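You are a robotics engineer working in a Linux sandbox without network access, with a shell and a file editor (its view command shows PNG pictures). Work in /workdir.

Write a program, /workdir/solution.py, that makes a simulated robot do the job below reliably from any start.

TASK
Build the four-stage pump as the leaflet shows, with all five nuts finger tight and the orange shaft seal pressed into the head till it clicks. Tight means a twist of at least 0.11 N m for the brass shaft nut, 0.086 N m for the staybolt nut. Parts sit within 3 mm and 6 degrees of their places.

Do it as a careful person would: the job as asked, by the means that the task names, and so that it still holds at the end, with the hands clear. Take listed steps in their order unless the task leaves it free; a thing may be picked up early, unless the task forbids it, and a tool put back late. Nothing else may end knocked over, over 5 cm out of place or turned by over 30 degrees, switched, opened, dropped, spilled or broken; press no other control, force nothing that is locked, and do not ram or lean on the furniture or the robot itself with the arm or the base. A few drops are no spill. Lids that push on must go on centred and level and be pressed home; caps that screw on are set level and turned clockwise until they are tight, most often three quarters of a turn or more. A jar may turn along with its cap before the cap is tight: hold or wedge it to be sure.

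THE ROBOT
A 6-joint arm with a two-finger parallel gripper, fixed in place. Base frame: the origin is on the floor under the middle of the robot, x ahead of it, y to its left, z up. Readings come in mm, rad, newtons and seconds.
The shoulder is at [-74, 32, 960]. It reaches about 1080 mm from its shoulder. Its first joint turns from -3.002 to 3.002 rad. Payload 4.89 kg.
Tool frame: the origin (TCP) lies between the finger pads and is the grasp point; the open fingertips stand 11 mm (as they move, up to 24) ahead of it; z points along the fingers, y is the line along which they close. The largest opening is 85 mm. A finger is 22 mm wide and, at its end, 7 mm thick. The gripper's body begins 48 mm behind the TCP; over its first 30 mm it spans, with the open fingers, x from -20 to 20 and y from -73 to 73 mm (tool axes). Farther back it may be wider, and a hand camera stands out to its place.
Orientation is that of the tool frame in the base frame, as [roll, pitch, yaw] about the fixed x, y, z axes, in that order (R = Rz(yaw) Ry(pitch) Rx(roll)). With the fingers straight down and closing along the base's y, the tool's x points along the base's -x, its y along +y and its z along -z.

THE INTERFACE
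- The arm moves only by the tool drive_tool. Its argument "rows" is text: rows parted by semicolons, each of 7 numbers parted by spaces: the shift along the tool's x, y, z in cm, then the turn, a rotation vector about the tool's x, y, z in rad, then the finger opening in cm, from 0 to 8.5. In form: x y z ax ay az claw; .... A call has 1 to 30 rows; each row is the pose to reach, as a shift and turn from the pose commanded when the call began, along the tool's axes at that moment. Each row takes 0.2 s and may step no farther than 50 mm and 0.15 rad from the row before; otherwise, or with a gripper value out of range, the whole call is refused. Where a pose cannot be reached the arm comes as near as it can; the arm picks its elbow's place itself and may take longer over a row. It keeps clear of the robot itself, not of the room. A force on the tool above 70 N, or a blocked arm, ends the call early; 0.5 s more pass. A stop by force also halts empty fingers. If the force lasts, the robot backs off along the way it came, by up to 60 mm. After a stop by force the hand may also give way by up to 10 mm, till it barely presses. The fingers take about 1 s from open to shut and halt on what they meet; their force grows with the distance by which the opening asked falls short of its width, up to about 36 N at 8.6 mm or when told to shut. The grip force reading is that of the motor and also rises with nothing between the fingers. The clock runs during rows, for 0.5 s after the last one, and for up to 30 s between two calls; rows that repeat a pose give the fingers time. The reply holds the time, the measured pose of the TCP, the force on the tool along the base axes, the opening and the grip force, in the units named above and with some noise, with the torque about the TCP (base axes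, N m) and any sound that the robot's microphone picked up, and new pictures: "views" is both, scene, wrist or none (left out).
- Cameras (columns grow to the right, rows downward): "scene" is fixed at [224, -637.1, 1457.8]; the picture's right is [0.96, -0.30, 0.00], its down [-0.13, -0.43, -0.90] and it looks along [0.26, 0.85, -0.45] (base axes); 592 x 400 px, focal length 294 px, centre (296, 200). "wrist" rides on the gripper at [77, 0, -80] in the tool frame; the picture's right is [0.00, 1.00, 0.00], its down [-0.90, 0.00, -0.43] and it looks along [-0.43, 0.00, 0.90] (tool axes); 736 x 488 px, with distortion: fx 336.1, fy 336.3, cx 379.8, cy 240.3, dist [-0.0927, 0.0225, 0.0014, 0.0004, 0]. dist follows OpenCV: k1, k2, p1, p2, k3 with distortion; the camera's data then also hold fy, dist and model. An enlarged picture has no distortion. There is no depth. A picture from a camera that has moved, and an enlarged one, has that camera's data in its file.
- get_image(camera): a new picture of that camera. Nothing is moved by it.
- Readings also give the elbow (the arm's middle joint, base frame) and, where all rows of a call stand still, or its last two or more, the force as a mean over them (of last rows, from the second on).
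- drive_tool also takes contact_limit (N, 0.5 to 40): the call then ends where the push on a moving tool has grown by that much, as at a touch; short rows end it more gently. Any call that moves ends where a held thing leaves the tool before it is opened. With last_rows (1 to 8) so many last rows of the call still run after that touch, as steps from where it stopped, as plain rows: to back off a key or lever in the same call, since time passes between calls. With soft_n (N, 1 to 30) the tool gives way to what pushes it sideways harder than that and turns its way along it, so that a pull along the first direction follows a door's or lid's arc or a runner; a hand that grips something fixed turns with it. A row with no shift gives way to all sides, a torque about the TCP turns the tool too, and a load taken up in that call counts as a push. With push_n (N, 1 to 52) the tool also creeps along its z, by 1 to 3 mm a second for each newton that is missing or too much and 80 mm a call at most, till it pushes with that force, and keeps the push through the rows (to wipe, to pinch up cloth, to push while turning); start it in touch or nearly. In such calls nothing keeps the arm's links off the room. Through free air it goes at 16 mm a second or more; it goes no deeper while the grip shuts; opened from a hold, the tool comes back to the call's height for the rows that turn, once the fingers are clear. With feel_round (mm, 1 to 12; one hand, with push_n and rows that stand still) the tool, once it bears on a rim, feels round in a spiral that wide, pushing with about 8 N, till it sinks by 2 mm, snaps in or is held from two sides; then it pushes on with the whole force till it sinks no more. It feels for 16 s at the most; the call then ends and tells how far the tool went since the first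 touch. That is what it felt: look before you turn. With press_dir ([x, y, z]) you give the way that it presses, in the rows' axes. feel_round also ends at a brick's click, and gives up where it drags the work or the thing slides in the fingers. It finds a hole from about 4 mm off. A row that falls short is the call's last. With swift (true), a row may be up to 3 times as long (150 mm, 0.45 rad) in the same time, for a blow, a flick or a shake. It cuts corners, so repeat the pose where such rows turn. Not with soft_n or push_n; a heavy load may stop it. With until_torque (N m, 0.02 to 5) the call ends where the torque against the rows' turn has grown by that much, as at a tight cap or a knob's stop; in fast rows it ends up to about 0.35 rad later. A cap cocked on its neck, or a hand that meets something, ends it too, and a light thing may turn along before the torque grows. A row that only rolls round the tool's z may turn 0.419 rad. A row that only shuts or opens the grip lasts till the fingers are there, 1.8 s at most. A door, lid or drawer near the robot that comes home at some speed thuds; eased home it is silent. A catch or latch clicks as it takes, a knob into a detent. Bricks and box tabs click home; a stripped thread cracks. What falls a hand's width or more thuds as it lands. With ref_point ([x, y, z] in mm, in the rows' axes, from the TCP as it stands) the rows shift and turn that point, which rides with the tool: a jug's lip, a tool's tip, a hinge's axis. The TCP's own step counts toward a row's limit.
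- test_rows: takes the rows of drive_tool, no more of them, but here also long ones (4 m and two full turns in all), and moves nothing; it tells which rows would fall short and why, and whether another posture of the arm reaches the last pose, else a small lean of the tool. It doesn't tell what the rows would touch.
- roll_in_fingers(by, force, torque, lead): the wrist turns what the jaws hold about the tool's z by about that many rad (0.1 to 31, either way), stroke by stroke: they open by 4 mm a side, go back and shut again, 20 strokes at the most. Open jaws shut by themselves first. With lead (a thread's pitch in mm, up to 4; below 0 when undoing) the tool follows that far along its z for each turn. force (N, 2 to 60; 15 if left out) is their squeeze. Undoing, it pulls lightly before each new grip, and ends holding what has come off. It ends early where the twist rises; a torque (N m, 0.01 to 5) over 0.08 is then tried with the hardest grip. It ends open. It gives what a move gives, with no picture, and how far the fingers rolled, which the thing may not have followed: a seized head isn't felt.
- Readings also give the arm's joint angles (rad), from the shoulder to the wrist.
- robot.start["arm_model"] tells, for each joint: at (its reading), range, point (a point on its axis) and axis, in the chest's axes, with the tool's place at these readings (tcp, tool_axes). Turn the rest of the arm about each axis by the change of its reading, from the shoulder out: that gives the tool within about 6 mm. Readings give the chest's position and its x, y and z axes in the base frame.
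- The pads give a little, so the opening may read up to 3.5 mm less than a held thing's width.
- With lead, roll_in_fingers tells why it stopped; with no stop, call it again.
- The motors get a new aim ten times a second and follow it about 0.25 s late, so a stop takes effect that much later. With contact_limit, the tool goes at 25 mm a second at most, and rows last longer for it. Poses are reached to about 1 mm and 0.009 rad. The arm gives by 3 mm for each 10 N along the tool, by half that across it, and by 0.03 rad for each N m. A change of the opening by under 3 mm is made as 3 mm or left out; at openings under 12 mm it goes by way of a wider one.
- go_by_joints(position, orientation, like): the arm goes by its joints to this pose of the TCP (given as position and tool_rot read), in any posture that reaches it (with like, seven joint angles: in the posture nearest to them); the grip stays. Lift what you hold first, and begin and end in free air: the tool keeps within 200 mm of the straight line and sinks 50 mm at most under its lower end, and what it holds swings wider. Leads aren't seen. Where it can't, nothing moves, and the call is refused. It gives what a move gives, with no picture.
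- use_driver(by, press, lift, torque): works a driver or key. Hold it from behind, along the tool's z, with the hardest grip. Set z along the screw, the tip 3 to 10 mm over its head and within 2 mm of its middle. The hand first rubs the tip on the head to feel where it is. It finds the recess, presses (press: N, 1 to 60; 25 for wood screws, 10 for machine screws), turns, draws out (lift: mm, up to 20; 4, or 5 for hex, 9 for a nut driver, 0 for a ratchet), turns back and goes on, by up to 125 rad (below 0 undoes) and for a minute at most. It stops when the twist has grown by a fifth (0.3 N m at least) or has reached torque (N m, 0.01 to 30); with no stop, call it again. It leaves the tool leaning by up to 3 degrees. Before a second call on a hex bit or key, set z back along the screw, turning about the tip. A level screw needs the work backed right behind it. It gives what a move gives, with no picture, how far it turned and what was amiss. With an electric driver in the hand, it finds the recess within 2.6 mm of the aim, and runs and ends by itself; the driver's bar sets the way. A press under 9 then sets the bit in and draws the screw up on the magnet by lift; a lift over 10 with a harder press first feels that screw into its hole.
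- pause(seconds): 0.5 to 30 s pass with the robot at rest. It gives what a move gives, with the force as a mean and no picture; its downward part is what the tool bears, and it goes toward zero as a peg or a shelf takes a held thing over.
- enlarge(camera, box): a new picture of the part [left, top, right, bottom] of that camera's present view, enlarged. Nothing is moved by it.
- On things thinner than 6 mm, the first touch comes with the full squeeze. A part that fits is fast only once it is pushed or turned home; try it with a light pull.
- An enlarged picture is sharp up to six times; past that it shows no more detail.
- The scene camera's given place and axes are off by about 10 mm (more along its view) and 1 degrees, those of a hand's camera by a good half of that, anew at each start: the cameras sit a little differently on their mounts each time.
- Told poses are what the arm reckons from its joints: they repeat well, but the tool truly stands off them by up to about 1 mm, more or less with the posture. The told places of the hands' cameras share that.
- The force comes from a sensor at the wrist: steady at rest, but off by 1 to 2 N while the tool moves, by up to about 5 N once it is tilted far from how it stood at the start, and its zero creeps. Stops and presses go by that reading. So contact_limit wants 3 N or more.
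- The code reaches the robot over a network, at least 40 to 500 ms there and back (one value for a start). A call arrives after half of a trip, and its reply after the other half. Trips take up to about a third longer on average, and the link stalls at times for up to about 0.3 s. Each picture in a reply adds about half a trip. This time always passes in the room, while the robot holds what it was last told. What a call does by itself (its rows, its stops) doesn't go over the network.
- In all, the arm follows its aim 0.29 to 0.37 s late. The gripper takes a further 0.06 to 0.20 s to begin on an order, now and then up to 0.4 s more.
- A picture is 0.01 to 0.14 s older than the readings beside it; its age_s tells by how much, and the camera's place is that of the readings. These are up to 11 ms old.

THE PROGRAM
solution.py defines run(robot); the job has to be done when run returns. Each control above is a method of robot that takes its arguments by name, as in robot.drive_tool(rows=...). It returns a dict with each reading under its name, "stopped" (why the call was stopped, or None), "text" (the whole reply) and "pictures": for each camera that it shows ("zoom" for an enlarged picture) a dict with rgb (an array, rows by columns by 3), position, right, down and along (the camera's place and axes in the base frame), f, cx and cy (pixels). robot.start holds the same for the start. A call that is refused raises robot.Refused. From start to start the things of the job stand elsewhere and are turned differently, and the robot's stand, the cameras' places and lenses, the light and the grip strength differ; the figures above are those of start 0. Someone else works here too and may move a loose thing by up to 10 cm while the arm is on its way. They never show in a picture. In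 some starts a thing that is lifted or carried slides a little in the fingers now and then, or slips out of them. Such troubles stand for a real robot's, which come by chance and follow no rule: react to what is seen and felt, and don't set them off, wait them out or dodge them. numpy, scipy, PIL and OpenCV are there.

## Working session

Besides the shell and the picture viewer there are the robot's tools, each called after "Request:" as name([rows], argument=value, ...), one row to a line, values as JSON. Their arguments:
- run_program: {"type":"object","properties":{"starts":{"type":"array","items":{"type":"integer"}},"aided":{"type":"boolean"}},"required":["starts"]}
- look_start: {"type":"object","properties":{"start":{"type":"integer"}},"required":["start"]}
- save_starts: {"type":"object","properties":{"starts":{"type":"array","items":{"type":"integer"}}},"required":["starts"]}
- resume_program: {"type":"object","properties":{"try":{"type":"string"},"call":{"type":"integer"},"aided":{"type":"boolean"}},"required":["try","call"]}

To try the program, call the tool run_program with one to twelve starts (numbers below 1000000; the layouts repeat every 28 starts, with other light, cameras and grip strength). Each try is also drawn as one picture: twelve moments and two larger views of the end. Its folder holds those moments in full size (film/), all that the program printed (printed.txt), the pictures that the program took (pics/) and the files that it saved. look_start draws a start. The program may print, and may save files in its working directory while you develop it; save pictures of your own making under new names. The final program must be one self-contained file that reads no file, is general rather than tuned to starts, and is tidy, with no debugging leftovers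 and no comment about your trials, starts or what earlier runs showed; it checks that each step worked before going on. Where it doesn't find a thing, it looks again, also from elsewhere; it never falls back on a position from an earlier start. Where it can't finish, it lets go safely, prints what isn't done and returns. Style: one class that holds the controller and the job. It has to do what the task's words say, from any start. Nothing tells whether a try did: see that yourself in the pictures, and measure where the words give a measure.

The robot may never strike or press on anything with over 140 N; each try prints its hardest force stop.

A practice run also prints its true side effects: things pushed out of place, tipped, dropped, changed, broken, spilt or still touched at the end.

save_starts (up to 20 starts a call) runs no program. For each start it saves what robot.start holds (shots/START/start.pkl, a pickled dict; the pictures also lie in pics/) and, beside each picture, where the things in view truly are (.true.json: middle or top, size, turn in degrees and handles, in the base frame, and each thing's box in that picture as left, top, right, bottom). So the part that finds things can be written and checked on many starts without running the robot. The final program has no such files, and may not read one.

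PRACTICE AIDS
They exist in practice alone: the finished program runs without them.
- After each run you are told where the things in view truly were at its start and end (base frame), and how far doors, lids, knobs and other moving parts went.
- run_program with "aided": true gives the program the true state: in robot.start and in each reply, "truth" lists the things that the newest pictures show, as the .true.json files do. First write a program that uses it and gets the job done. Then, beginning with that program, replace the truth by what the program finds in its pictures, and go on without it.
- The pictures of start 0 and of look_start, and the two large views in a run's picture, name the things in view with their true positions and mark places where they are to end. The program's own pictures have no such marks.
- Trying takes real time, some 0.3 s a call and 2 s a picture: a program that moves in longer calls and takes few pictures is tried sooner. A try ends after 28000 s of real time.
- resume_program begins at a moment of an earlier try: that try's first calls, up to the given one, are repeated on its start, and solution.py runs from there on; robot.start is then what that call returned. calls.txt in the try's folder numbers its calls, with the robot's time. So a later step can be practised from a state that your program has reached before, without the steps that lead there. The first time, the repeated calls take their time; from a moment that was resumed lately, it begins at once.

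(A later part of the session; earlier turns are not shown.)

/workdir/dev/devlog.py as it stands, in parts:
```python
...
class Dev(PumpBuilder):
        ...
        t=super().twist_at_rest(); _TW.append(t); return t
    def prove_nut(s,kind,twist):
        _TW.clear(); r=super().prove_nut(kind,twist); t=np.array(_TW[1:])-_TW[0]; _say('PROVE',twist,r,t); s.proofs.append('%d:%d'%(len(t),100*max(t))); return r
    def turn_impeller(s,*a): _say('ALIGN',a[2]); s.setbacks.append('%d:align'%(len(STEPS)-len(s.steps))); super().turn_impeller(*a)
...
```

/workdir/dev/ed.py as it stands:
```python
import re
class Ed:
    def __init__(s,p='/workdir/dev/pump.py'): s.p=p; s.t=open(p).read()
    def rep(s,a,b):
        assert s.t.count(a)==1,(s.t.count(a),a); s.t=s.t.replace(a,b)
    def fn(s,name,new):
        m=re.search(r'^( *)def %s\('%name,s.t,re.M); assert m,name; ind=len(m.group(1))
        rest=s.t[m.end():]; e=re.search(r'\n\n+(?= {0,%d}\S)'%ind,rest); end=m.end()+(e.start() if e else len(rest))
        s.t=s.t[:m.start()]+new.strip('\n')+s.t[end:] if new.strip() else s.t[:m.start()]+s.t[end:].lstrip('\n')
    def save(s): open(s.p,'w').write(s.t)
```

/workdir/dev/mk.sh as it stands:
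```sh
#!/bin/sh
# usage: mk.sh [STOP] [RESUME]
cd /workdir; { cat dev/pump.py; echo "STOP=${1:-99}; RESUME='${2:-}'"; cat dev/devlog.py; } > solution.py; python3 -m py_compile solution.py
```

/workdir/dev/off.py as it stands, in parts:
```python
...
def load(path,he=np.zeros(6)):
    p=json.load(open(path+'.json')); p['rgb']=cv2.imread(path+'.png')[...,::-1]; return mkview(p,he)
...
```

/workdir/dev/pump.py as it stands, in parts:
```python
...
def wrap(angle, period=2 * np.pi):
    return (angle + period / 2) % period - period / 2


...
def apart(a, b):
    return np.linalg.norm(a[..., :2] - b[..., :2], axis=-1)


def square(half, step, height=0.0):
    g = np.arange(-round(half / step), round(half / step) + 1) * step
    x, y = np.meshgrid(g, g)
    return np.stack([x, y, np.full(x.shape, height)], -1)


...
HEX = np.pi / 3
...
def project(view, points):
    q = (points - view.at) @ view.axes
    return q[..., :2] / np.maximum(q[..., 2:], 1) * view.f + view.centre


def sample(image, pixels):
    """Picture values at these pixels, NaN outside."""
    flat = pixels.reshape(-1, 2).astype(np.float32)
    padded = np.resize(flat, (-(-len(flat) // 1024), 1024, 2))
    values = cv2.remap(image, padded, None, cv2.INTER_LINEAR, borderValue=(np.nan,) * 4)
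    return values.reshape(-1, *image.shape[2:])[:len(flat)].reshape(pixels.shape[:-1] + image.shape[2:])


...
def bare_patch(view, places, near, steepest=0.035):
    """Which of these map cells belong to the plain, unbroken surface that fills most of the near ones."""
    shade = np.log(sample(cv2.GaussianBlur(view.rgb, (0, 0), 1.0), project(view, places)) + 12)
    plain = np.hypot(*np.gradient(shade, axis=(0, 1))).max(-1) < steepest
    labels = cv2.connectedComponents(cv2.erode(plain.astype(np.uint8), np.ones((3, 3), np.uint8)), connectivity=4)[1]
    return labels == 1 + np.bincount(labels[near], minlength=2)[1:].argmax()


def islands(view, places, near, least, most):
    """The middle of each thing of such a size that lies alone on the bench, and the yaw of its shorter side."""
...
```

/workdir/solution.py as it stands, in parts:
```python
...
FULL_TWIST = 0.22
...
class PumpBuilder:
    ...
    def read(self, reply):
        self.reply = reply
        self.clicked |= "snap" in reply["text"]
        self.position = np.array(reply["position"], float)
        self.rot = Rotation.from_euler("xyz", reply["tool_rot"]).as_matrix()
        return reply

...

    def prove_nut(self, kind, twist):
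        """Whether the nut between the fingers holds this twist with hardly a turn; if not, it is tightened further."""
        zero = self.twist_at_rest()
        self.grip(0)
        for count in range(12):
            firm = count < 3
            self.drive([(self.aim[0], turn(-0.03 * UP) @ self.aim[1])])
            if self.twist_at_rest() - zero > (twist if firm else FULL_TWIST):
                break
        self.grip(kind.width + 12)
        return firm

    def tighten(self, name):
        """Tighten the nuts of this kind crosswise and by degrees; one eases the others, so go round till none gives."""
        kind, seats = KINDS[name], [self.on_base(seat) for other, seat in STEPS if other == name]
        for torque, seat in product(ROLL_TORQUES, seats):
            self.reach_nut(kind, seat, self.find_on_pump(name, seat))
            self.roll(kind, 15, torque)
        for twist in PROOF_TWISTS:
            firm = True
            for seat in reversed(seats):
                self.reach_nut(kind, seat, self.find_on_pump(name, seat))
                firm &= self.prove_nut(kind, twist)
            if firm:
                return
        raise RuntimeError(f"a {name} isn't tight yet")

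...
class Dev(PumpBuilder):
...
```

Request:
run_program(starts=[6,22,91], aided=true)

```text
start 6: the program ran to its end; ended at 485 s after 216 calls; force stops 0; side effects: none; picture: runs/053_start6/film.png
truly, at the start (base frame, mm): stage chamber middle [76.0, 770.0, 753.0], turned -117.0 degrees; stage impeller middle [668.0, 236.0, 746.0], turned 157.0 degrees; stage chamber middle [396.0, 942.0, 753.0], turned -3.0 degrees; stage impeller middle [343.0, 447.0, 746.0], turned 103.0 degrees; spacer sleeve middle [526.0, 648.0, 745.0], turned 121.0 degrees; stage chamber middle [329.0, 827.0, 753.0], turned -49.0 degrees; stage impeller middle [783.0, 371.0, 746.0], turned 22.0 degrees; spacer sleeve middle [410.0, 748.0, 745.0], turned 145.0 degrees; stage chamber middle [253.0, 652.0, 753.0], turned -108.0 degrees; stage impeller middle [537.0, 360.0, 746.0], turned 8.0 degrees; outer jacket middle [99.0, 911.0, 786.0], turned 43.0 degrees; pump head middle [840.0, 253.0, 752.0], turned -62.0 degrees; brass shaft nut middle [295.0, 560.0, 745.0], turned -173.0 degrees; orange shaft seal middle [473.0, 701.0, 745.0], turned -47.0 degrees; staybolt nut middle [558.0, 758.0, 745.0], turned 162.0 degrees; staybolt nut middle [609.0, 300.0, 745.0], turned 48.0 degrees
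truly, at the end (base frame, mm): stage chamber middle [76.0, 770.0, 753.0], turned -117.0 degrees; spacer sleeve middle [230.0, 768.0, 745.0], turned -17.0 degrees; stage chamber middle [396.0, 942.0, 753.0], turned -3.0 degrees; stage impeller middle [343.0, 447.0, 746.0], turned 103.0 degrees; stage chamber middle [329.0, 827.0, 753.0], turned -49.0 degrees; stage impeller middle [783.0, 371.0, 746.0], turned 22.0 degrees; spacer sleeve middle [410.0, 748.0, 745.0], turned 145.0 degrees; stage chamber middle [253.0, 652.0, 753.0], turned -108.0 degrees; outer jacket middle [99.0, 911.0, 786.0], turned 43.0 degrees; pump head middle [840.0, 253.0, 752.0], turned -62.0 degrees; staybolt nut middle [558.0, 758.0, 745.0], turned 162.0 degrees
staybolt nut missing ['staybolt nut'] specks 6 w 10.1 [([1.0, -3.0, 4.0], 0)] seen
shaft nut missing ['shaft nut'] specks 6 w 10.9 [([0.0, -1.0, 4.0], 0)] seen
seal missing ['seal'] specks 7 w 10.1 [([-1.0, -1.0, 4.0], 0)] seen
sleeve missing ['sleeve'] specks 4 w 10.1 [([1.0, 0.0, 4.0], 180)] seen
checked
[]

start 22: the program ran to its end; ended at 351 s after 171 calls; force stops 0; side effects: none; picture: runs/053_start22/film.png
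truly, at the start (base frame, mm): stage chamber middle [255.0, 583.0, 753.0], turned -40.0 degrees; stage impeller middle [546.0, 392.0, 746.0], turned -112.0 degrees; spacer sleeve middle [207.0, 656.0, 745.0], turned 56.0 degrees; stage chamber middle [319.0, 776.0, 753.0], turned -124.0 degrees; stage impeller middle [774.0, 176.0, 746.0], turned 166.0 degrees; spacer sleeve middle [299.0, 656.0, 745.0], turned -52.0 degrees; stage chamber middle [506.0, 682.0, 753.0], turned 101.0 degrees; stage impeller middle [459.0, 317.0, 746.0], turned -39.0 degrees; spacer sleeve middle [38.0, 816.0, 745.0], turned 47.0 degrees; stage chamber middle [79.0, 706.0, 753.0], turned 98.0 degrees; stage impeller middle [567.0, 259.0, 746.0], turned 63.0 degrees; outer jacket middle [214.0, 938.0, 786.0], turned -16.0 degrees; pump head middle [679.0, 436.0, 752.0], turned -51.0 degrees; brass shaft nut middle [462.0, 762.0, 745.0], turned -167.0 degrees; orange shaft seal middle [745.0, 375.0, 745.0], turned -148.0 degrees; staybolt nut middle [730.0, 560.0, 745.0], turned 72.0 degrees
truly, at the end (base frame, mm): stage chamber middle [255.0, 583.0, 753.0], turned -40.0 degrees; stage impeller middle [546.0, 392.0, 746.0], turned -112.0 degrees; spacer sleeve middle [207.0, 656.0, 745.0], turned 56.0 degrees; stage chamber middle [319.0, 776.0, 753.0], turned -124.0 degrees; spacer sleeve middle [299.0, 656.0, 745.0], turned -52.0 degrees; stage chamber middle [506.0, 682.0, 753.0], turned 101.0 degrees; stage impeller middle [459.0, 317.0, 746.0], turned -39.0 degrees; spacer sleeve middle [38.0, 816.0, 745.0], turned 47.0 degrees; stage chamber middle [79.0, 706.0, 753.0], turned 98.0 degrees; stage impeller middle [567.0, 259.0, 746.0], turned 63.0 degrees; outer jacket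 middle [214.0, 938.0, 786.0], turned -16.0 degrees; pump head middle [679.0, 436.0, 752.0], turned -51.0 degrees; brass shaft nut middle [212.0, 772.0, 745.0], turned -43.0 degrees; orange shaft seal middle [600.0, 370.0, 752.0], turned -151.0 degrees; staybolt nut middle [550.0, 604.0, 745.0], turned -162.0 degrees; staybolt nut middle [669.0, 230.0, 745.0], turned -158.0 degrees
staybolt nut missing ['staybolt nut'] specks 4 w 10.0 [] seen
shaft nut missing ['shaft nut'] specks 4 w 10.8 [([4.0, -2.0, 5.0], 180)] seen
seal missing ['seal'] specks 5 NOT FOUND
checked
['0:the shaft nut slipped out of the fingers']

start 91: the program ran to its end; ended at 352 s after 184 calls; force stops 0; side effects: none; picture: runs/053_start91/film.png
truly, at the start (base frame, mm): stage chamber middle [618.0, -370.0, 753.0], turned 173.0 degrees; stage impeller middle [279.0, -326.0, 746.0], turned 159.0 degrees; spacer sleeve middle [303.0, -494.0, 745.0], turned 157.0 degrees; stage chamber middle [548.0, -112.0, 753.0], turned -109.0 degrees; stage impeller middle [387.0, -551.0, 746.0], turned -43.0 degrees; spacer sleeve middle [279.0, -120.0, 745.0], turned 2.0 degrees; stage chamber middle [502.0, -241.0, 753.0], turned 13.0 degrees; stage impeller middle [296.0, -231.0, 746.0], turned 151.0 degrees; spacer sleeve middle [533.0, -328.0, 745.0], turned -99.0 degrees; stage chamber middle [370.0, -118.0, 753.0], turned -72.0 degrees; stage impeller middle [487.0, -696.0, 746.0], turned -16.0 degrees; outer jacket middle [475.0, 10.0, 786.0], turned 173.0 degrees; pump head middle [553.0, -543.0, 752.0], turned 52.0 degrees; brass shaft nut middle [610.0, 54.0, 745.0], turned -88.0 degrees; orange shaft seal middle [256.0, -486.0, 745.0], turned -177.0 degrees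; staybolt nut middle [524.0, -796.0, 745.0], turned 35.0 degrees
truly, at the end (base frame, mm): stage chamber middle [618.0, -370.0, 753.0], turned 173.0 degrees; stage chamber middle [548.0, -112.0, 753.0], turned -109.0 degrees; stage impeller middle [387.0, -551.0, 746.0], turned -43.0 degrees; stage chamber middle [502.0, -241.0, 753.0], turned 13.0 degrees; stage impeller middle [296.0, -231.0, 746.0], turned 151.0 degrees; spacer sleeve middle [425.0, -660.0, 745.0], turned 156.0 degrees; stage chamber middle [370.0, -118.0, 753.0], turned -72.0 degrees; stage impeller middle [487.0, -696.0, 746.0], turned -16.0 degrees; outer jacket middle [475.0, 10.0, 786.0], turned 173.0 degrees; pump head middle [553.0, -543.0, 752.0], turned 52.0 degrees; orange shaft seal middle [344.0, -720.0, 745.0], turned 102.0 degrees; staybolt nut middle [524.0, -796.0, 745.0], turned 35.0 degrees; staybolt nut middle [338.0, -794.0, 745.0], turned 16.0 degrees; staybolt nut middle [336.0, -647.0, 745.0], turned 3.0 degrees
staybolt nut LAYERR the grip missed the staybolt nut
shaft nut missing ['shaft nut'] specks 3 w 10.9 [([2.0, 1.0, 5.0], 0)] seen
seal missing ['seal'] specks 5 w 9.9 [([-0.0, 1.0, 5.0], 0)] seen
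sleeve missing ['sleeve'] specks 6 w 9.9 [([1.0, 1.0, 5.0], 0)] seen
checked
[]
```

```bash
cd /workdir; sh dev/mk.sh 10 /workdir/runs/047_start89/state02.pkl
```

```text
(no output)
```

Request:
resume_program(try="047_start89", call=109, aided=true)

```text
start 89: the program ran to its end; ended at 1016 s after 549 calls; force stops 0; side effects: none; picture: runs/054_start89/film.png
truly, at the start (base frame, mm): stage chamber middle [383.0, 485.0, 753.0], turned 89.0 degrees; stage impeller middle [495.0, 366.0, 746.0], turned 52.0 degrees; stage chamber middle [523.0, 815.0, 753.0], turned -133.0 degrees; stage impeller middle [998.0, 247.0, 746.0], turned 53.0 degrees; stage chamber middle [476.0, 662.0, 753.0], turned 134.0 degrees; stage impeller middle [903.0, 340.0, 746.0], turned -130.0 degrees; stage chamber middle [662.0, 653.0, 753.0], turned -167.0 degrees; stage impeller middle [692.0, 456.0, 746.0], turned 133.0 degrees; outer jacket middle [343.0, 852.0, 786.0], turned -103.0 degrees; pump head middle [832.0, 477.0, 752.0], turned 64.0 degrees; brass shaft nut middle [468.0, 869.0, 745.0], turned -19.0 degrees; orange shaft seal middle [862.0, 180.0, 745.0], turned -88.0 degrees; staybolt nut middle [864.0, 247.0, 745.0], turned -165.0 degrees; staybolt nut middle [713.0, 560.0, 745.0], turned 152.0 degrees; staybolt nut middle [729.0, 298.0, 745.0], turned 71.0 degrees; staybolt nut middle [632.0, 336.0, 745.0], turned -139.0 degrees
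truly, at the end (base frame, mm): stage chamber middle [576.0, 506.0, 796.0], turned 77.0 degrees; stage chamber middle [577.0, 506.0, 862.0], turned -129.0 degrees; stage impeller middle [998.0, 247.0, 746.0], turned 53.0 degrees; stage chamber middle [576.0, 506.0, 818.0], turned 131.0 degrees; stage impeller middle [576.0, 506.0, 840.0], turned -105.0 degrees; spacer sleeve middle [576.0, 506.0, 851.0], turned 66.0 degrees; stage chamber middle [576.0, 506.0, 840.0], turned -162.0 degrees; outer jacket middle [343.0, 852.0, 786.0], turned -103.0 degrees; pump head middle [832.0, 477.0, 752.0], turned 64.0 degrees; brass shaft nut middle [468.0, 869.0, 745.0], turned -19.0 degrees; staybolt nut middle [864.0, 247.0, 745.0], turned -165.0 degrees; staybolt nut middle [713.0, 560.0, 745.0], turned 152.0 degrees; staybolt nut middle [729.0, 298.0, 745.0], turned 71.0 degrees; staybolt nut middle [632.0, 336.0, 745.0], turned -139.0 degrees; leaflet middle [753.0, 859.0, 873.0], turned -47.0 degrees
Stopped: dev stop. Not done: impeller, shaft nut, jacket, head, staybolt nut, staybolt nut, staybolt nut, staybolt nut, seal.
["2:the sleeve isn't where it was", '6:the chamber slipped out of the fingers']
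```

```bash
cd /workdir; grep -v "test would\|fit identify" runs/053_start22/log.txt | tail -7 | cut -c1-200; grep -v "test would\|fit identify" runs/053_start22/log.txt | grep -B4 -A3 "SETBACK" | cut -c1-200; python3 - <<'E'
import sys,json,glob; sys.path.insert(0,'dev')
from pump import *
from PIL import Image
tiles=[]
for f in sorted(glob.glob('runs/053_start22/pics/*_zoom.json')):
    j=json.load(open(f))
    if abs(j['position'][2]-1036)<3 and j['f']>700:
        v=Record(rgb=np.asarray(Image.open(f[:-4]+'png').convert('RGB')).astype(np.float32),at=np.array(j['position']),axes=np.array([j[k] for k in('right','down','along')]).T,f=j['f'],centre=np.array([j['cx'],j['cy']]))
        sp=np.r_[v.at[:2],740]; cells=square(35,0.4,10)+sp; near=apart(cells,sp)<25
        print(f,list(islands(v,cells,near,9,32))); m=bare_patch(v,cells,near,0.1)
        im=np.nan_to_num(sample(v.rgb,project(v,cells))).astype(np.uint8); im2=im.copy(); im2[~m]=im2[~m]//2+[120,0,0]; tiles.append(np.hstack([im,im2]))
if tiles: cv2.imwrite('out/a.jpg',np.hstack(tiles)[...,::-1])
E
```

```text
 164  327.0 SURVEYED missing ['seal'] 18 base [435.21 506.18 740.32] 0.7887645268501587
 165  327.0     drive  [570.9 442.5 956.7] F [-0.3, 0.4, -0.2] w 85.2 
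 167  334.1     drive  [594.6 381.3 874.1] F [-0.6, 0.6, 0.0] w 32.0 
 168  341.3     drive  [598.4 370.5 854.7] F [-0.5, -0.4, 0.1] w 32.0 
 169  343.2     drive {'contact_limit': 6} [598.3 370.5 770.6] F [0.0, -0.1, 0.6] w 32.0 
 170  347.8     drive  [598.3 370.5 770.6] F [-0.2, 0.1, 0.6] w 23.6 
 171  349.6     drive  [598.2 370.5 770.6] F [-0.1, 0.1, 0.7] w 32.8 
 120  236.1     drive  [245.9 743.9 854.7] F [-0.3, 0.2, 0.4] w 32.4 
 121  240.7     drive {'contact_limit': 6} [245.5 744.1 770.4] F [-0.2, 0.1, -0.1] w 32.4 
 122  245.2     drive  [245.4 744.1 770.5] F [-0.3, -0.1, 0.2] w 10.8 
 123  247.2     drive  [245.6 744.1 791.3] F [-0.3, 0.0, -0.4] w 0.0 stopped in row 4: the held thing left the tool; the commanded pose is now the measured one
 123  248.6 SETBACK the shaft nut slipped out of the fingers
 124  248.6     drive  [245.6 743.7 875.5] F [0.0, -0.1, -0.1] w 0.0 
 125  249.9     drive  [174.7 777.1 956.2] F [-0.3, 0.2, 0.1] w 0.0 
 127  254.3     drive  [245.4 732.8 854.7] F [-0.7, -0.1, 0.6] w 32.0 
runs/053_start22/pics/102_zoom.json [((668.2764282226562, 238.49411010742188), np.float64(1.8157750060567805))]
runs/053_start22/pics/146_zoom.json [((240.76173400878906, 749.9533081054688), np.float64(3.013269701202925))]
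runs/053_start22/pics/155_zoom.json [((240.03665161132812, 738.7156982421875), np.float64(3.0045276086086306))]
runs/053_start22/pics/199_zoom.json [((599.0357055664062, 378.37005615234375), np.float64(2.083181196833144))]
```

```bash
cd /workdir; diff dev/final_044.py dev/pump.py; awk 'length>135' dev/pump.py; python3 -m pyflakes dev/pump.py 2>&1 | head
```

```text
12a13
> from scipy.spatial import Delaunay
116,118c117,122
< IMPELLER_DRAG = 0.03  # the shaft nut turns the impellers clockwise within their play
< ROLL_TORQUES = 0.12, 0.3
< PROOF_TWISTS = 0.22, 0.16, 0.16, 0.16, 0.15, 0.14, 0.13  # by round; a weak grip is pried open by the higher ones
---
> OVERHEAD = SHAFT_TOP + 45  # the fingers clear the pump at this height
> NUT_DRAG = 0.06  # the shaft nut turns the impeller under it clockwise by about this much, within its play
> ROLL_TORQUES = 0.12, 0.3, 0.4  # by round; a rolled nut holds about half of this
> PROOF_TWISTS = 0.17, 0.16, 0.16, 0.16, 0.15, 0.14, 0.13  # by round; a weak grip is pried open by the higher ones
> FULL_TWIST = 0.22
> TIP_OVER = 0.7  # a ring on its rim falls flat from this lean
321c325
< def bare_patch(view, places, near):
---
> def bare_patch(view, places, near, steepest=0.035):
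324c328
<     plain = np.hypot(*np.gradient(shade, axis=(0, 1))).max(-1) < 0.035
---
>     plain = np.hypot(*np.gradient(shade, axis=(0, 1))).max(-1) < steepest
328a333,342
> def islands(view, places, near, least, most):
>     """The middle of each thing of such a size that lies alone on the bench, and the yaw of its shorter side."""
>     bare = bare_patch(view, places, near, steepest=0.1)
>     for outline in cv2.findContours(bare.astype(np.uint8), cv2.RETR_LIST, cv2.CHAIN_APPROX_SIMPLE)[0]:
>         rows, columns = outline[:, 0, 1], outline[:, 0, 0]
>         middle, sides, degrees = cv2.minAreaRect(places[rows, columns, :2].astype(np.float32))
>         if least < min(sides) and max(sides) < most and near[rows, columns].any():
>             yield middle, np.radians(degrees + 90 * (sides[0] > sides[1]))
> 
> 
350c364
<         self.bench_cells, self.scenery = np.zeros((0, 3)), []
---
>         self.bench_cells, self.scenery, self.specks, self.finds = np.zeros((0, 3)), [], [], []
573c587
<         stations = list(self.on_base([(*station, 0) for station in STATIONS]))
---
>         stations, self.specks = list(self.on_base([(*station, 0) for station in STATIONS])), []
608a623
>             self.finds.append(place)
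613,614c628,631
<         places = self.on_base(cells)
<         self.bare |= bare_patch(self.look(), places, apart(places, station) < 160)
---
>         view, places = self.look(), self.on_base(cells)
>         near = apart(places, station) < 160
>         self.bare |= bare_patch(view, places, near)
>         self.specks += [np.r_[middle, self.base[2]] for middle, _ in islands(view, places, near, 18, 55)]
682,683c699,700
<         """Look at the part from above and again from between the fingers, then grip and lift it."""
<         part, kind = grasp.part, grasp.part.kind
---
>         """Look at the part again from above, then take it."""
>         part = grasp.part
690a708,715
>         if not self.take(part, place, rot):
>             self.last_seen = part.place
>             raise RuntimeError(f"the grip missed the {part.name}")
>         self.held.tries = 3 * grasp.direct
> 
>     def take(self, part, place, rot):
>         """Go down to this pose, grip the part and lift it; False if the fingers don't stop at its width."""
>         kind, opening = part.kind, self.opening
699,701c724,725
<             self.grip(grasp.opening)
<             self.last_seen = part.place
<             raise RuntimeError(f"the grip missed the {part.name}")
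---
>             self.grip(opening)
>             return False
703c727
<         self.held = Record(name=part.name, kind=kind, width=width, tries=3 * grasp.direct,
---
>         self.held = Record(name=part.name, kind=kind, width=width, tries=0,
705a730,752
>         return True
> 
>     def pick_off_rim(self, name):
>         """Look for a small part that came to rest on its rim, and take it by its faces so that it will be set down flat."""
>         kind = Record(**{**vars(KINDS[name]), "width": KINDS[name].height})
>         for speck in self.specks:
>             if kind.radius > 15 or any(apart(speck, part.place) < 20 for part in self.parts):
>                 continue
>             heading, cells = self.heading(speck), square(35, 0.4, 10) + speck
>             rot = upright(heading + np.pi / 2)
>             self.travel(speck + OVERHEAD * UP - CAMERA_AT[0] * rot[:, 0], rot)
>             shapes = islands(self.look(ring(42, 10) + speck), cells, apart(cells, speck) < 25, 9, 32)
>             for (middle, yaw), quarter in product(shapes, (np.pi / 2, 0)):
>                 place = np.r_[middle, speck[2] + 5 + fingertip(kind.width)]
>                 rot, self.opening = upright(heading + wrap(yaw + quarter - heading, np.pi)), 32.0
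>                 if self.clearance(place, rot, self.opening, self.blocks()) < 3:
>                     continue
>                 self.travel(place + 85 * UP, rot)
>                 if self.take(Record(name=name, kind=kind, place=np.r_[middle, speck[2] + kind.radius], yaw=0.0), place, rot):
>                     self.held.rot = (upright(0) @ turn([TIP_OVER, 0, 0])).T
>                     self.held.place -= self.held.rot @ [0, -7, kind.radius]
>                     return True
>         return False
724c771
<         """Put the held part on the nearest roomy spot within easy reach."""
---
>         """Put the held part on the nearest roomy spot within easy reach, best among the places where things stood."""
727a775
>         outlying = Delaunay(np.vstack([ring(70, 0, 4) + self.base, *self.finds])[:, :2]).find_simplex(spots[:, :2]) < 0
729,730c777,778
<                 + 6 * np.maximum(190 - apart(spots, self.base), 0))
<         for spot in spots[cost.argsort()[:1500:3]]:
---
>                 + 6 * np.maximum(190 - apart(spots, self.base), 0) + 400 * outlying)
>         for spot in spots[cost.argsort()[::3]]:
733c781,782
<             if self.clearance(place, rot, held.width + 9, blocks) > 14 and self.reachable(self.route(place, rot)):
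---
>             roomy = self.overreach(place + 110 * UP, rot) < 0 and self.clearance(place, rot, held.width + 9, blocks) > 14
>             if roomy and self.reachable(self.route(place, rot)):
738,741c787,789
<         self.drive([(place - 3 * UP, rot)], contact_limit=5)
<         if self.position[2] > place[2] + 22:
<             self.bench_cells = spots[apart(spots, spot) > 50]
<             raise RuntimeError(f"something is in the way of the {held.name}")
---
>         if self.drive([(place - 8 * UP, rot)], contact_limit=5) or self.position[2] > place[2] + 22:
>             self.bench_cells = spots[apart(spots, spot) > 60]
>             raise RuntimeError(f"the {held.name} didn't touch down on the bench")
743c791,792
<         self.parts.append(Record(name=held.name, kind=held.kind, place=spot, yaw=yaw, foiled=[]))
---
>         self.parts.append(Record(name=held.name, kind=KINDS[held.name], place=spot, yaw=yaw, foiled=[]))
>         self.drive([(self.aim[0] - 20 * rot[:, 2], rot)])
764c813,815
<             if not grasps:
---
>             if grasps:
>                 self.pick(min(grasps, key=lambda option: option.cost))
>             elif not self.pick_off_rim(name):
766d816
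<             self.pick(min(grasps, key=lambda option: option.cost))
785c835
<             yaw -= wrap(yaw - self.yaw - IMPELLER_DRAG * (self.held.name == "impeller"), self.held.kind.period)
---
>             yaw -= wrap(yaw - self.yaw, self.held.kind.period)
819c869
<     def roll(self, kind, by, torque=ROLL_TORQUES[-1]):
---
>     def roll(self, kind, by, torque=ROLL_TORQUES[1]):
855c905
<             if self.twist_at_rest() - zero > (twist if firm else PROOF_TWISTS[0]):
---
>             if self.twist_at_rest() - zero > (twist if firm else FULL_TWIST):
892c942
<         self.rise(self.base[2] + SHAFT_TOP + 40)
---
>         self.rise(self.base[2] + OVERHEAD)
896c946
<             self.travel(np.r_[seat[:2], self.base[2] + SHAFT_TOP + 45] + 25 * rot[:, 0], rot)
---
>             self.travel(np.r_[seat[:2], self.base[2] + OVERHEAD] + 25 * rot[:, 0], rot)
924,926c974,976
<     def align_impeller(self, seat, found):
<         """Turn an impeller that hangs on the shaft's hexagon, with the fingertips on its vanes, till it drops."""
<         error = wrap(found.yaw - self.yaw, HEX)
---
>     def turn_impeller(self, seat, found, goal):
>         """Turn an impeller to this angle from the shaft's hexagon, with the fingertips on its vanes."""
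>         angle = wrap(found.yaw - self.yaw, HEX)
929,931c979,981
<         self.travel(np.r_[seat[:2], self.base[2] + SHAFT_TOP + 45], upright(self.yaw + error))
<         self.drive([(vanes + 12 * UP, upright(self.yaw + error))], contact_limit=5)
<         self.drive([(vanes - 4 * UP, upright(self.yaw + error))], step=1.5, contact_limit=3)
---
>         self.travel(np.r_[seat[:2], self.base[2] + OVERHEAD], upright(self.yaw + angle))
>         self.drive([(vanes + 12 * UP, upright(self.yaw + angle))], contact_limit=5)
>         self.drive([(vanes - 4 * UP, upright(self.yaw + angle))], step=1.5, contact_limit=3)
933c983,984
<         self.drive([(pressed, upright(self.yaw + angle)) for angle in np.linspace(error, -0.15 * np.sign(error), 12)])
---
>         self.drive([(pressed, upright(self.yaw + between)) for between in np.linspace(angle, goal, 12)])
>         self.rise(self.base[2] + OVERHEAD)
954c1005
<                 return
---
>                 break
961c1012
<                 self.align_impeller(seat, found)
---
>                 self.turn_impeller(seat, found, -0.15 * np.sign(wrap(found.yaw - self.yaw, HEX)))
963c1014,1017
<         raise RuntimeError(f"the {name} isn't down on its seat")
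---
>         else:
>             raise RuntimeError(f"the {name} isn't down on its seat")
>         if name == "impeller" and self.steps[1][0] == "shaft nut":
>             self.turn_impeller(seat, found, NUT_DRAG)
981,982c1035
<             near_pump = apart(self.position, self.base) < 70
<             self.rise(self.base[2] + (SHAFT_TOP + 45 if near_pump else 135))
---
>             self.rise(self.base[2] + (OVERHEAD if apart(self.position, self.base) < 130 else 135))
python3.13: No module named pyflakes
```

```bash
cd /workdir; cp dev/pump.py dev/pump_055.py; cp dev/exp.py dev/exp_rim.py; cat > dev/exp.py <<'E'

def _yaws(s):
    r=s.robot.get_image(camera='wrist'); T=r['truth']; T=T.get('things',[]) if isinstance(T,dict) else T
    T=sorted((t for t in T if apart(np.array(t['centre']),s.base)<8 and ('nut' in t['name'] or 'imp' in t['name'])),key=lambda t:t['centre'][2])
    return ' '.join('%+d'%round(float(np.degrees(wrap(np.radians(t['yaw'])-s.yaw-HEX/2,HEX)))) if 'imp' in t['name'] else 'nut %d'%t['yaw'] for t in T)
_tight=Dev.tighten
def _tighten(s,name):
    a=_yaws(s); _tight(s,name); print('IMPELLERS',a,'->',_yaws(s))
Dev.tighten=_tighten
E
sh dev/mk.sh 12; cat dev/exp.py >> solution.py; python3 -m py_compile solution.py
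```

```text
(no output)
```

Request:
run_program(starts=[6,63,67,22,75,77], aided=true)

```text
start 6: the program ran to its end; ended at 933 s after 378 calls; force stops 0; side effects: none; picture: runs/055_start6/film.png
truly, at the start (base frame, mm): stage chamber middle [76.0, 770.0, 753.0], turned -117.0 degrees; stage impeller middle [668.0, 236.0, 746.0], turned 157.0 degrees; stage chamber middle [396.0, 942.0, 753.0], turned -3.0 degrees; stage impeller middle [343.0, 447.0, 746.0], turned 103.0 degrees; spacer sleeve middle [526.0, 648.0, 745.0], turned 121.0 degrees; stage chamber middle [329.0, 827.0, 753.0], turned -49.0 degrees; stage impeller middle [783.0, 371.0, 746.0], turned 22.0 degrees; spacer sleeve middle [410.0, 748.0, 745.0], turned 145.0 degrees; stage chamber middle [253.0, 652.0, 753.0], turned -108.0 degrees; stage impeller middle [537.0, 360.0, 746.0], turned 8.0 degrees; outer jacket middle [99.0, 911.0, 786.0], turned 43.0 degrees; pump head middle [840.0, 253.0, 752.0], turned -62.0 degrees; brass shaft nut middle [295.0, 560.0, 745.0], turned -173.0 degrees; orange shaft seal middle [473.0, 701.0, 745.0], turned -47.0 degrees; staybolt nut middle [558.0, 758.0, 745.0], turned 162.0 degrees; staybolt nut middle [609.0, 300.0, 745.0], turned 48.0 degrees
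truly, at the end (base frame, mm): stage chamber middle [434.0, 576.0, 818.0], turned -147.0 degrees; stage chamber middle [434.0, 576.0, 862.0], turned -8.0 degrees; stage chamber middle [434.0, 577.0, 840.0], turned -66.0 degrees; stage impeller middle [435.0, 576.0, 862.0], turned 69.0 degrees; stage chamber middle [435.0, 576.0, 796.0], turned -122.0 degrees; outer jacket middle [99.0, 911.0, 786.0], turned 43.0 degrees; brass shaft nut middle [435.0, 576.0, 873.0], turned 102.0 degrees; orange shaft seal middle [473.0, 701.0, 745.0], turned -47.0 degrees; staybolt nut middle [609.0, 300.0, 745.0], turned 48.0 degrees; staybolt nut middle [651.0, 459.0, 745.0], turned 28.0 degrees; staybolt nut middle [585.0, 673.0, 745.0], turned -51.0 degrees; leaflet middle [781.0, 760.0, 873.0], turned -47.0 degrees
IMPELLERS +0 +0 +1 +3 nut -175 -> -2 -4 -5 -6 nut 102
Stopped: dev stop. Not done: jacket, head, staybolt nut, staybolt nut, staybolt nut, staybolt nut, seal.
['10:the grip missed the impeller', '10:align'] 8:25 1:24

start 63: the program ran to its end; ended at 791 s after 384 calls; force stops 0; side effects: none; picture: runs/055_start63/film.png
truly, at the start (base frame, mm): stage chamber middle [618.0, -370.0, 753.0], turned 173.0 degrees; stage impeller middle [279.0, -326.0, 746.0], turned 159.0 degrees; spacer sleeve middle [303.0, -494.0, 745.0], turned 157.0 degrees; stage chamber middle [548.0, -112.0, 753.0], turned -109.0 degrees; stage impeller middle [387.0, -551.0, 746.0], turned -43.0 degrees; spacer sleeve middle [279.0, -120.0, 745.0], turned 2.0 degrees; stage chamber middle [502.0, -241.0, 753.0], turned 13.0 degrees; stage impeller middle [296.0, -231.0, 746.0], turned 151.0 degrees; stage chamber middle [370.0, -118.0, 753.0], turned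 -72.0 degrees; stage impeller middle [487.0, -696.0, 746.0], turned -16.0 degrees; outer jacket middle [475.0, 10.0, 786.0], turned 173.0 degrees; pump head middle [553.0, -543.0, 752.0], turned 52.0 degrees; brass shaft nut middle [610.0, 54.0, 745.0], turned -88.0 degrees; orange shaft seal middle [256.0, -486.0, 745.0], turned -177.0 degrees; staybolt nut middle [524.0, -796.0, 745.0], turned 35.0 degrees; staybolt nut middle [338.0, -794.0, 745.0], turned 16.0 degrees
truly, at the end (base frame, mm): stage chamber middle [415.0, -400.0, 796.0], turned -159.0 degrees; stage chamber middle [415.0, -400.0, 840.0], turned -79.0 degrees; stage chamber middle [415.0, -400.0, 818.0], turned 52.0 degrees; stage impeller middle [415.0, -400.0, 862.0], turned -154.0 degrees; stage chamber middle [415.0, -400.0, 862.0], turned -32.0 degrees; outer jacket middle [475.0, 10.0, 786.0], turned 173.0 degrees; pump head middle [553.0, -543.0, 752.0], turned 52.0 degrees; brass shaft nut middle [415.0, -400.0, 873.0], turned -100.0 degrees; orange shaft seal middle [256.0, -486.0, 745.0], turned -177.0 degrees; staybolt nut middle [336.0, -647.0, 745.0], turned 3.0 degrees; leaflet middle [804.0, -402.0, 873.0], turned -97.0 degrees
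IMPELLERS +0 +1 +0 +2 nut -38 -> -1 -2 -4 -4 nut -100
Stopped: dev stop. Not done: jacket, head, staybolt nut, staybolt nut, staybolt nut, staybolt nut, seal.
['10:align'] 7:23 1:21

start 67: the program ran to its end; ended at 772 s after 298 calls; force stops 0; side effects: none; picture: runs/055_start67/film.png
truly, at the start (base frame, mm): stage chamber middle [312.0, 678.0, 753.0], turned -158.0 degrees; stage impeller middle [493.0, 737.0, 746.0], turned 14.0 degrees; spacer sleeve middle [576.0, 405.0, 745.0], turned -100.0 degrees; stage chamber middle [329.0, 843.0, 753.0], turned -29.0 degrees; stage impeller middle [779.0, 398.0, 746.0], turned -126.0 degrees; spacer sleeve middle [134.0, 769.0, 745.0], turned -43.0 degrees; stage chamber middle [230.0, 758.0, 753.0], turned -147.0 degrees; stage impeller middle [581.0, 294.0, 746.0], turned 122.0 degrees; spacer sleeve middle [33.0, 777.0, 745.0], turned 104.0 degrees; stage chamber middle [99.0, 661.0, 753.0], turned -72.0 degrees; stage impeller middle [299.0, 471.0, 746.0], turned 151.0 degrees; outer jacket middle [243.0, 969.0, 786.0], turned 19.0 degrees; pump head middle [670.0, 486.0, 752.0], turned 24.0 degrees; brass shaft nut middle [137.0, 833.0, 745.0], turned 145.0 degrees; orange shaft seal middle [768.0, 531.0, 745.0], turned 163.0 degrees; staybolt nut middle [530.0, 666.0, 745.0], turned 86.0 degrees
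truly, at the end (base frame, mm): stage chamber middle [435.0, 577.0, 818.0], turned -174.0 degrees; stage impeller middle [435.0, 576.0, 862.0], turned 15.0 degrees; stage chamber middle [435.0, 576.0, 862.0], turned -44.0 degrees; stage chamber middle [435.0, 577.0, 840.0], turned -171.0 degrees; stage chamber middle [435.0, 577.0, 796.0], turned -66.0 degrees; outer jacket middle [243.0, 969.0, 786.0], turned 19.0 degrees; pump head middle [670.0, 486.0, 752.0], turned 24.0 degrees; brass shaft nut middle [435.0, 576.0, 873.0], turned 68.0 degrees; orange shaft seal middle [768.0, 531.0, 745.0], turned 163.0 degrees; staybolt nut middle [530.0, 666.0, 745.0], turned 86.0 degrees; staybolt nut middle [602.0, 653.0, 745.0], turned -24.0 degrees; staybolt nut middle [524.0, 343.0, 745.0], turned 21.0 degrees; staybolt nut middle [737.0, 302.0, 745.0], turned 122.0 degrees; leaflet middle [644.0, 895.0, 873.0], turned -35.0 degrees
IMPELLERS +0 +1 -1 +4 nut 127 -> +0 -1 -3 +0 nut 68
Stopped: dev stop. Not done: jacket, head, staybolt nut, staybolt nut, staybolt nut, staybolt nut, seal.
['10:align'] 3:18

start 22: the program ran to its end; ended at 793 s after 333 calls; force stops 0; side effects: none; picture: runs/055_start22/film.png
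truly, at the start (base frame, mm): stage chamber middle [255.0, 583.0, 753.0], turned -40.0 degrees; stage impeller middle [546.0, 392.0, 746.0], turned -112.0 degrees; spacer sleeve middle [207.0, 656.0, 745.0], turned 56.0 degrees; stage chamber middle [319.0, 776.0, 753.0], turned -124.0 degrees; stage impeller middle [774.0, 176.0, 746.0], turned 166.0 degrees; spacer sleeve middle [299.0, 656.0, 745.0], turned -52.0 degrees; stage chamber middle [506.0, 682.0, 753.0], turned 101.0 degrees; stage impeller middle [459.0, 317.0, 746.0], turned -39.0 degrees; spacer sleeve middle [38.0, 816.0, 745.0], turned 47.0 degrees; stage chamber middle [79.0, 706.0, 753.0], turned 98.0 degrees; stage impeller middle [567.0, 259.0, 746.0], turned 63.0 degrees; outer jacket middle [214.0, 938.0, 786.0], turned -16.0 degrees; pump head middle [679.0, 436.0, 752.0], turned -51.0 degrees; brass shaft nut middle [462.0, 762.0, 745.0], turned -167.0 degrees; orange shaft seal middle [745.0, 375.0, 745.0], turned -148.0 degrees; staybolt nut middle [730.0, 560.0, 745.0], turned 72.0 degrees
truly, at the end (base frame, mm): stage chamber middle [435.0, 505.0, 796.0], turned -71.0 degrees; stage chamber middle [435.0, 506.0, 840.0], turned -139.0 degrees; stage impeller middle [435.0, 506.0, 862.0], turned -165.0 degrees; stage chamber middle [435.0, 505.0, 862.0], turned 96.0 degrees; stage chamber middle [435.0, 505.0, 818.0], turned 63.0 degrees; outer jacket middle [214.0, 938.0, 786.0], turned -16.0 degrees; pump head middle [679.0, 436.0, 752.0], turned -51.0 degrees; brass shaft nut middle [435.0, 506.0, 873.0], turned 129.0 degrees; orange shaft seal middle [745.0, 375.0, 745.0], turned -148.0 degrees; staybolt nut middle [730.0, 560.0, 745.0], turned 72.0 degrees; staybolt nut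 middle [550.0, 604.0, 745.0], turned -162.0 degrees; staybolt nut middle [720.0, 220.0, 745.0], turned -123.0 degrees; staybolt nut middle [712.0, 300.0, 745.0], turned -64.0 degrees; leaflet middle [723.0, 762.0, 873.0], turned -45.0 degrees
IMPELLERS +0 +0 +2 +3 nut -174 -> +0 -1 +0 +0 nut 129
Stopped: dev stop. Not done: jacket, head, staybolt nut, staybolt nut, staybolt nut, staybolt nut, seal.
['6:the fingers were stopped above the chamber', '8:the sleeve slipped out of the fingers', "9:the chamber isn't where it was", '10:align'] 2:17

start 75: the program ran to its end; ended at 743 s after 322 calls; force stops 0; side effects: none; picture: runs/055_start75/film.png
truly, at the start (base frame, mm): stage chamber middle [794.0, -545.0, 753.0], turned -102.0 degrees; stage impeller middle [387.0, -483.0, 746.0], turned -146.0 degrees; spacer sleeve middle [670.0, -309.0, 745.0], turned -138.0 degrees; stage chamber middle [930.0, -423.0, 753.0], turned 112.0 degrees; stage impeller middle [465.0, -419.0, 746.0], turned 4.0 degrees; spacer sleeve middle [650.0, -218.0, 745.0], turned -16.0 degrees; stage chamber middle [689.0, -453.0, 753.0], turned 114.0 degrees; stage impeller middle [309.0, -848.0, 746.0], turned 116.0 degrees; spacer sleeve middle [709.0, -184.0, 745.0], turned -116.0 degrees; stage chamber middle [570.0, -367.0, 753.0], turned -35.0 degrees; stage impeller middle [298.0, -616.0, 746.0], turned -51.0 degrees; outer jacket middle [975.0, -223.0, 786.0], turned -144.0 degrees; pump head middle [649.0, -668.0, 752.0], turned 64.0 degrees; orange shaft seal middle [482.0, -759.0, 745.0], turned -106.0 degrees; staybolt nut middle [448.0, -603.0, 745.0], turned -83.0 degrees; staybolt nut middle [407.0, -739.0, 745.0], turned -146.0 degrees
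truly, at the end (base frame, mm): stage chamber middle [541.0, -541.0, 840.0], turned -87.0 degrees; stage chamber middle [541.0, -541.0, 862.0], turned 107.0 degrees; stage chamber middle [541.0, -541.0, 818.0], turned 120.0 degrees; stage impeller middle [541.0, -541.0, 862.0], turned 167.0 degrees; stage chamber middle [541.0, -540.0, 796.0], turned -31.0 degrees; outer jacket middle [975.0, -223.0, 786.0], turned -144.0 degrees; pump head middle [649.0, -668.0, 752.0], turned 64.0 degrees; brass shaft nut middle [541.0, -541.0, 873.0], turned -143.0 degrees; orange shaft seal middle [482.0, -759.0, 745.0], turned -106.0 degrees; staybolt nut middle [448.0, -603.0, 745.0], turned -83.0 degrees; staybolt nut middle [407.0, -739.0, 745.0], turned -146.0 degrees; staybolt nut middle [148.0, -743.0, 745.0], turned -150.0 degrees; staybolt nut middle [317.0, -696.0, 745.0], turned -125.0 degrees; leaflet middle [796.0, -801.0, 873.0], turned -138.0 degrees
IMPELLERS +0 +0 -1 +3 nut -85 -> +0 +0 -2 +2 nut -143
Stopped: dev stop. Not done: jacket, head, staybolt nut, staybolt nut, staybolt nut, staybolt nut, seal.
['10:align'] 1:18

start 77: the program ran to its end; ended at 794 s after 341 calls; force stops 0; side effects: none; picture: runs/055_start77/film.png
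truly, at the start (base frame, mm): stage chamber middle [592.0, 58.0, 753.0], turned 129.0 degrees; stage impeller middle [548.0, -262.0, 746.0], turned 47.0 degrees; spacer sleeve middle [755.0, 21.0, 745.0], turned 25.0 degrees; stage chamber middle [626.0, 172.0, 753.0], turned -85.0 degrees; stage impeller middle [678.0, -577.0, 746.0], turned -170.0 degrees; spacer sleeve middle [338.0, -90.0, 745.0], turned -3.0 degrees; stage chamber middle [469.0, 103.0, 753.0], turned 87.0 degrees; stage impeller middle [647.0, -97.0, 746.0], turned 143.0 degrees; spacer sleeve middle [815.0, 194.0, 745.0], turned 162.0 degrees; stage chamber middle [359.0, 114.0, 753.0], turned 137.0 degrees; stage impeller middle [406.0, -561.0, 746.0], turned -25.0 degrees; outer jacket middle [539.0, 402.0, 786.0], turned 101.0 degrees; pump head middle [678.0, -271.0, 752.0], turned 140.0 degrees; brass shaft nut middle [546.0, 315.0, 745.0], turned 1.0 degrees; orange shaft seal middle [346.0, -139.0, 745.0], turned -125.0 degrees; staybolt nut middle [423.0, -426.0, 745.0], turned 147.0 degrees
truly, at the end (base frame, mm): stage chamber middle [515.0, -100.0, 818.0], turned 140.0 degrees; stage chamber middle [515.0, -100.0, 796.0], turned -82.0 degrees; stage impeller middle [515.0, -100.0, 862.0], turned -88.0 degrees; stage chamber middle [515.0, -100.0, 840.0], turned 86.0 degrees; stage chamber middle [514.0, -100.0, 862.0], turned 136.0 degrees; outer jacket middle [539.0, 402.0, 786.0], turned 101.0 degrees; pump head middle [678.0, -271.0, 752.0], turned 140.0 degrees; brass shaft nut middle [515.0, -100.0, 873.0], turned -98.0 degrees; orange shaft seal middle [346.0, -139.0, 745.0], turned -125.0 degrees; staybolt nut middle [443.0, -336.0, 745.0], turned -65.0 degrees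; staybolt nut middle [671.0, -379.0, 745.0], turned 105.0 degrees; staybolt nut middle [624.0, -379.0, 745.0], turned -55.0 degrees; leaflet middle [910.0, -51.0, 873.0], turned -87.0 degrees
IMPELLERS +0 +0 +1 +3 nut -39 -> +0 +0 +0 +2 nut -98
Stopped: dev stop. Not done: jacket, head, staybolt nut, staybolt nut, staybolt nut, staybolt nut, seal.
['8:the grip missed the sleeve', '10:align'] 2:21
```

```bash
cd /workdir; for r in 6 63 67; do grep -A200 TIGHTEN runs/055_start$r/log.txt | grep "roll_\|PROVE" | cut -c1-250; echo; done; grep -h PROVE runs/045_start*/log.txt | grep " 0.22 " | head -0; for d in runs/045_start* runs/043_start*; do grep -h -m1 PROVE $d/log.txt | cut -c13-; done
```

```text
 300  776.0     roll_ {'by': 15, 'lead': 1.75, 'torque': 0.12} [434.6 576.4 895.3] F [0.1, 0.1, 0.3] w 29.1 fingers rolled: 0.332 | strokes: 2 | stopped: the twist at the wrist rose to the torque asked for
 307  799.9     roll_ {'by': 15, 'lead': 1.75, 'torque': 0.3} [433.7 576.4 896.5] F [0.2, -0.3, 0.7] w 29.1 fingers rolled: 0.14 | strokes: 2 | stopped: the twist at the wrist rose to the torque asked for
 314  825.2     roll_ {'by': 15, 'lead': 1.75, 'torque': 0.4} [434.6 576.5 896. ] F [-0.2, -0.1, 0.2] w 29.7 fingers rolled: 0.0 | strokes: 2 | stopped: the twist at the wrist rose to the torque asked for
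 359  904.2 PROVE 0.17 False [0.12 0.15 0.16 0.17 0.2  0.19 0.2  0.25]
 376  930.3 PROVE 0.16 True [0.24]

 314  667.9     roll_ {'by': 15, 'lead': 1.75, 'torque': 0.12} [ 415.6 -400.4  894.8] F [-0.6, -0.3, -0.7] w 29.2 fingers rolled: 0.314 | strokes: 2 | stopped: the twist at the wrist rose to the torque asked for
 321  689.3     roll_ {'by': 15, 'lead': 1.75, 'torque': 0.3} [ 415.5 -400.4  894.9] F [0.3, -0.3, -0.2] w 29.6 fingers rolled: 0.14 | strokes: 2 | stopped: the twist at the wrist rose to the torque asked for
 328  712.2     roll_ {'by': 15, 'lead': 1.75, 'torque': 0.4} [ 415.4 -399.9  895.1] F [-0.5, 0.6, -0.7] w 30.0 fingers rolled: 0.0 | strokes: 2 | stopped: the twist at the wrist rose to the torque asked for
 367  770.2 PROVE 0.17 False [0.15 0.13 0.16 0.17 0.21 0.22 0.23]
 382  789.9 PROVE 0.16 True [0.21]

 257  676.2     roll_ {'by': 15, 'lead': 1.75, 'torque': 0.12} [434.  575.9 896.4] F [-1.2, -0.7, -0.8] w 29.2 fingers rolled: 0.297 | strokes: 2 | stopped: the twist at the wrist rose to the torque asked for
 264  698.9     roll_ {'by': 15, 'lead': 1.75, 'torque': 0.3} [434.3 576.4 895.7] F [-1.4, -0.9, 0.1] w 29.2 fingers rolled: 0.122 | strokes: 2 | stopped: the twist at the wrist rose to the torque asked for
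 271  722.5     roll_ {'by': 15, 'lead': 1.75, 'torque': 0.4} [434.7 576.5 895.1] F [-1.5, -0.6, -0.5] w 29.2 fingers rolled: 0.0 | strokes: 2 | stopped: the twist at the wrist rose to the torque asked for
 296  769.9 PROVE 0.17 True [0.11 0.15 0.18]

PROVE 0.22 False [0.14 0.15 0.15 0.19 0.2  0.28]
PROVE 0.22 False [0.14 0.15 0.19 0.21 0.23]
PROVE 0.22 False [0.08 0.16 0.18 0.12 0.18 0.22 0.34]
PROVE 0.22 False [0.11 0.14 0.16 0.19 0.21 0.26]
PROVE 0.22 False [0.12 0.14 0.17 0.18 0.2  0.21 0.24]
PROVE 0.22 False [0.09 0.1  0.13 0.14 0.12 0.31]
PROVE 0.22 False [0.1  0.13 0.15 0.18 0.2  0.26]
PROVE 0.22 False [0.09 0.14 0.17 0.19 0.22 0.28]
PROVE 0.22 False [0.07 0.11 0.16 0.17 0.21 0.22 0.31]
PROVE 0.22 False [0.12 0.11 0.17 0.19 0.21 0.24]
PROVE 0.22 False [0.1  0.16 0.17 0.16 0.17 0.23]
PROVE 0.22 False [0.14 0.18 0.2  0.24]
PROVE 0.22 False [0.1  0.12 0.13 0.21 0.19 0.27]
PROVE 0.22 False [0.12 0.14 0.16 0.17 0.18 0.2  0.25]
PROVE 0.22 False [0.06 0.11 0.11 0.19 0.21 0.28]
PROVE 0.22 True [0.14 0.16 0.22]
PROVE 0.22 False [0.08 0.08 0.15 0.18 0.21 0.26]
PROVE 0.22 False [0.11 0.16 0.14 0.17 0.19 0.25]
```

```bash
cd /workdir; python3 - <<'E'
import sys; sys.path.insert(0,'dev')
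from ed import Ed
e=Ed()
e.rep('''    def prove_nut(self, kind, twist):
        """Whether the nut between the fingers holds this twist with hardly a turn; if not, it is tightened further."""''','''    def prove_nut(self, kind, twist, further):
        """Whether the nut between the fingers holds this twist with hardly a turn; if not, tighten it to the further one."""''')
e.rep("(twist if firm else FULL_TWIST)","(twist if firm else further)")
e.rep("firm &= self.prove_nut(kind, twist)","firm &= self.prove_nut(kind, twist, FULL_TWIST if len(seats) > 1 else twist)")
e.rep("FULL_TWIST = 0.22\n","FULL_TWIST = 0.22  # for a nut that the others will ease again\n")
e.save()
d=open('dev/devlog.py').read()
d=d.replace("def prove_nut(s,kind,twist):","def prove_nut(s,kind,twist,*a):").replace("super().prove_nut(kind,twist)","super().prove_nut(kind,twist,*a)")
open('dev/devlog.py','w').write(d)
E
cat >> dev/exp.py <<'E'
def _install(s,name,seat):
    if name!='shaft nut': raise LookupError('checked')
Dev.install=_install
E
sh dev/mk.sh 12 /workdir/runs/055_start6/state11.pkl; cat dev/exp.py >> solution.py; python3 -m py_compile solution.py; grep -n -A3 TIGHTEN runs/055_start6/log.txt | cut -c1-120
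```

```text
305: 294  766.1 TIGHTEN
306- 295  766.1     drive  [416.6 559.4 956.1] F [-0.1, 0.2, 0.7] w 50.4 
307- 296  769.5 fit find_on_pump shaft nut 0.73 [434.61 577.1  867.64] d [0.42 0.36 0.71] turn [-0.1   0.45 20.22]
308- 296  769.5 ONPUMP [ 0.04  0.55 -0.79] yaw 5.1 [('nut', [1.0, -1.0, 134.0], 0)]
```

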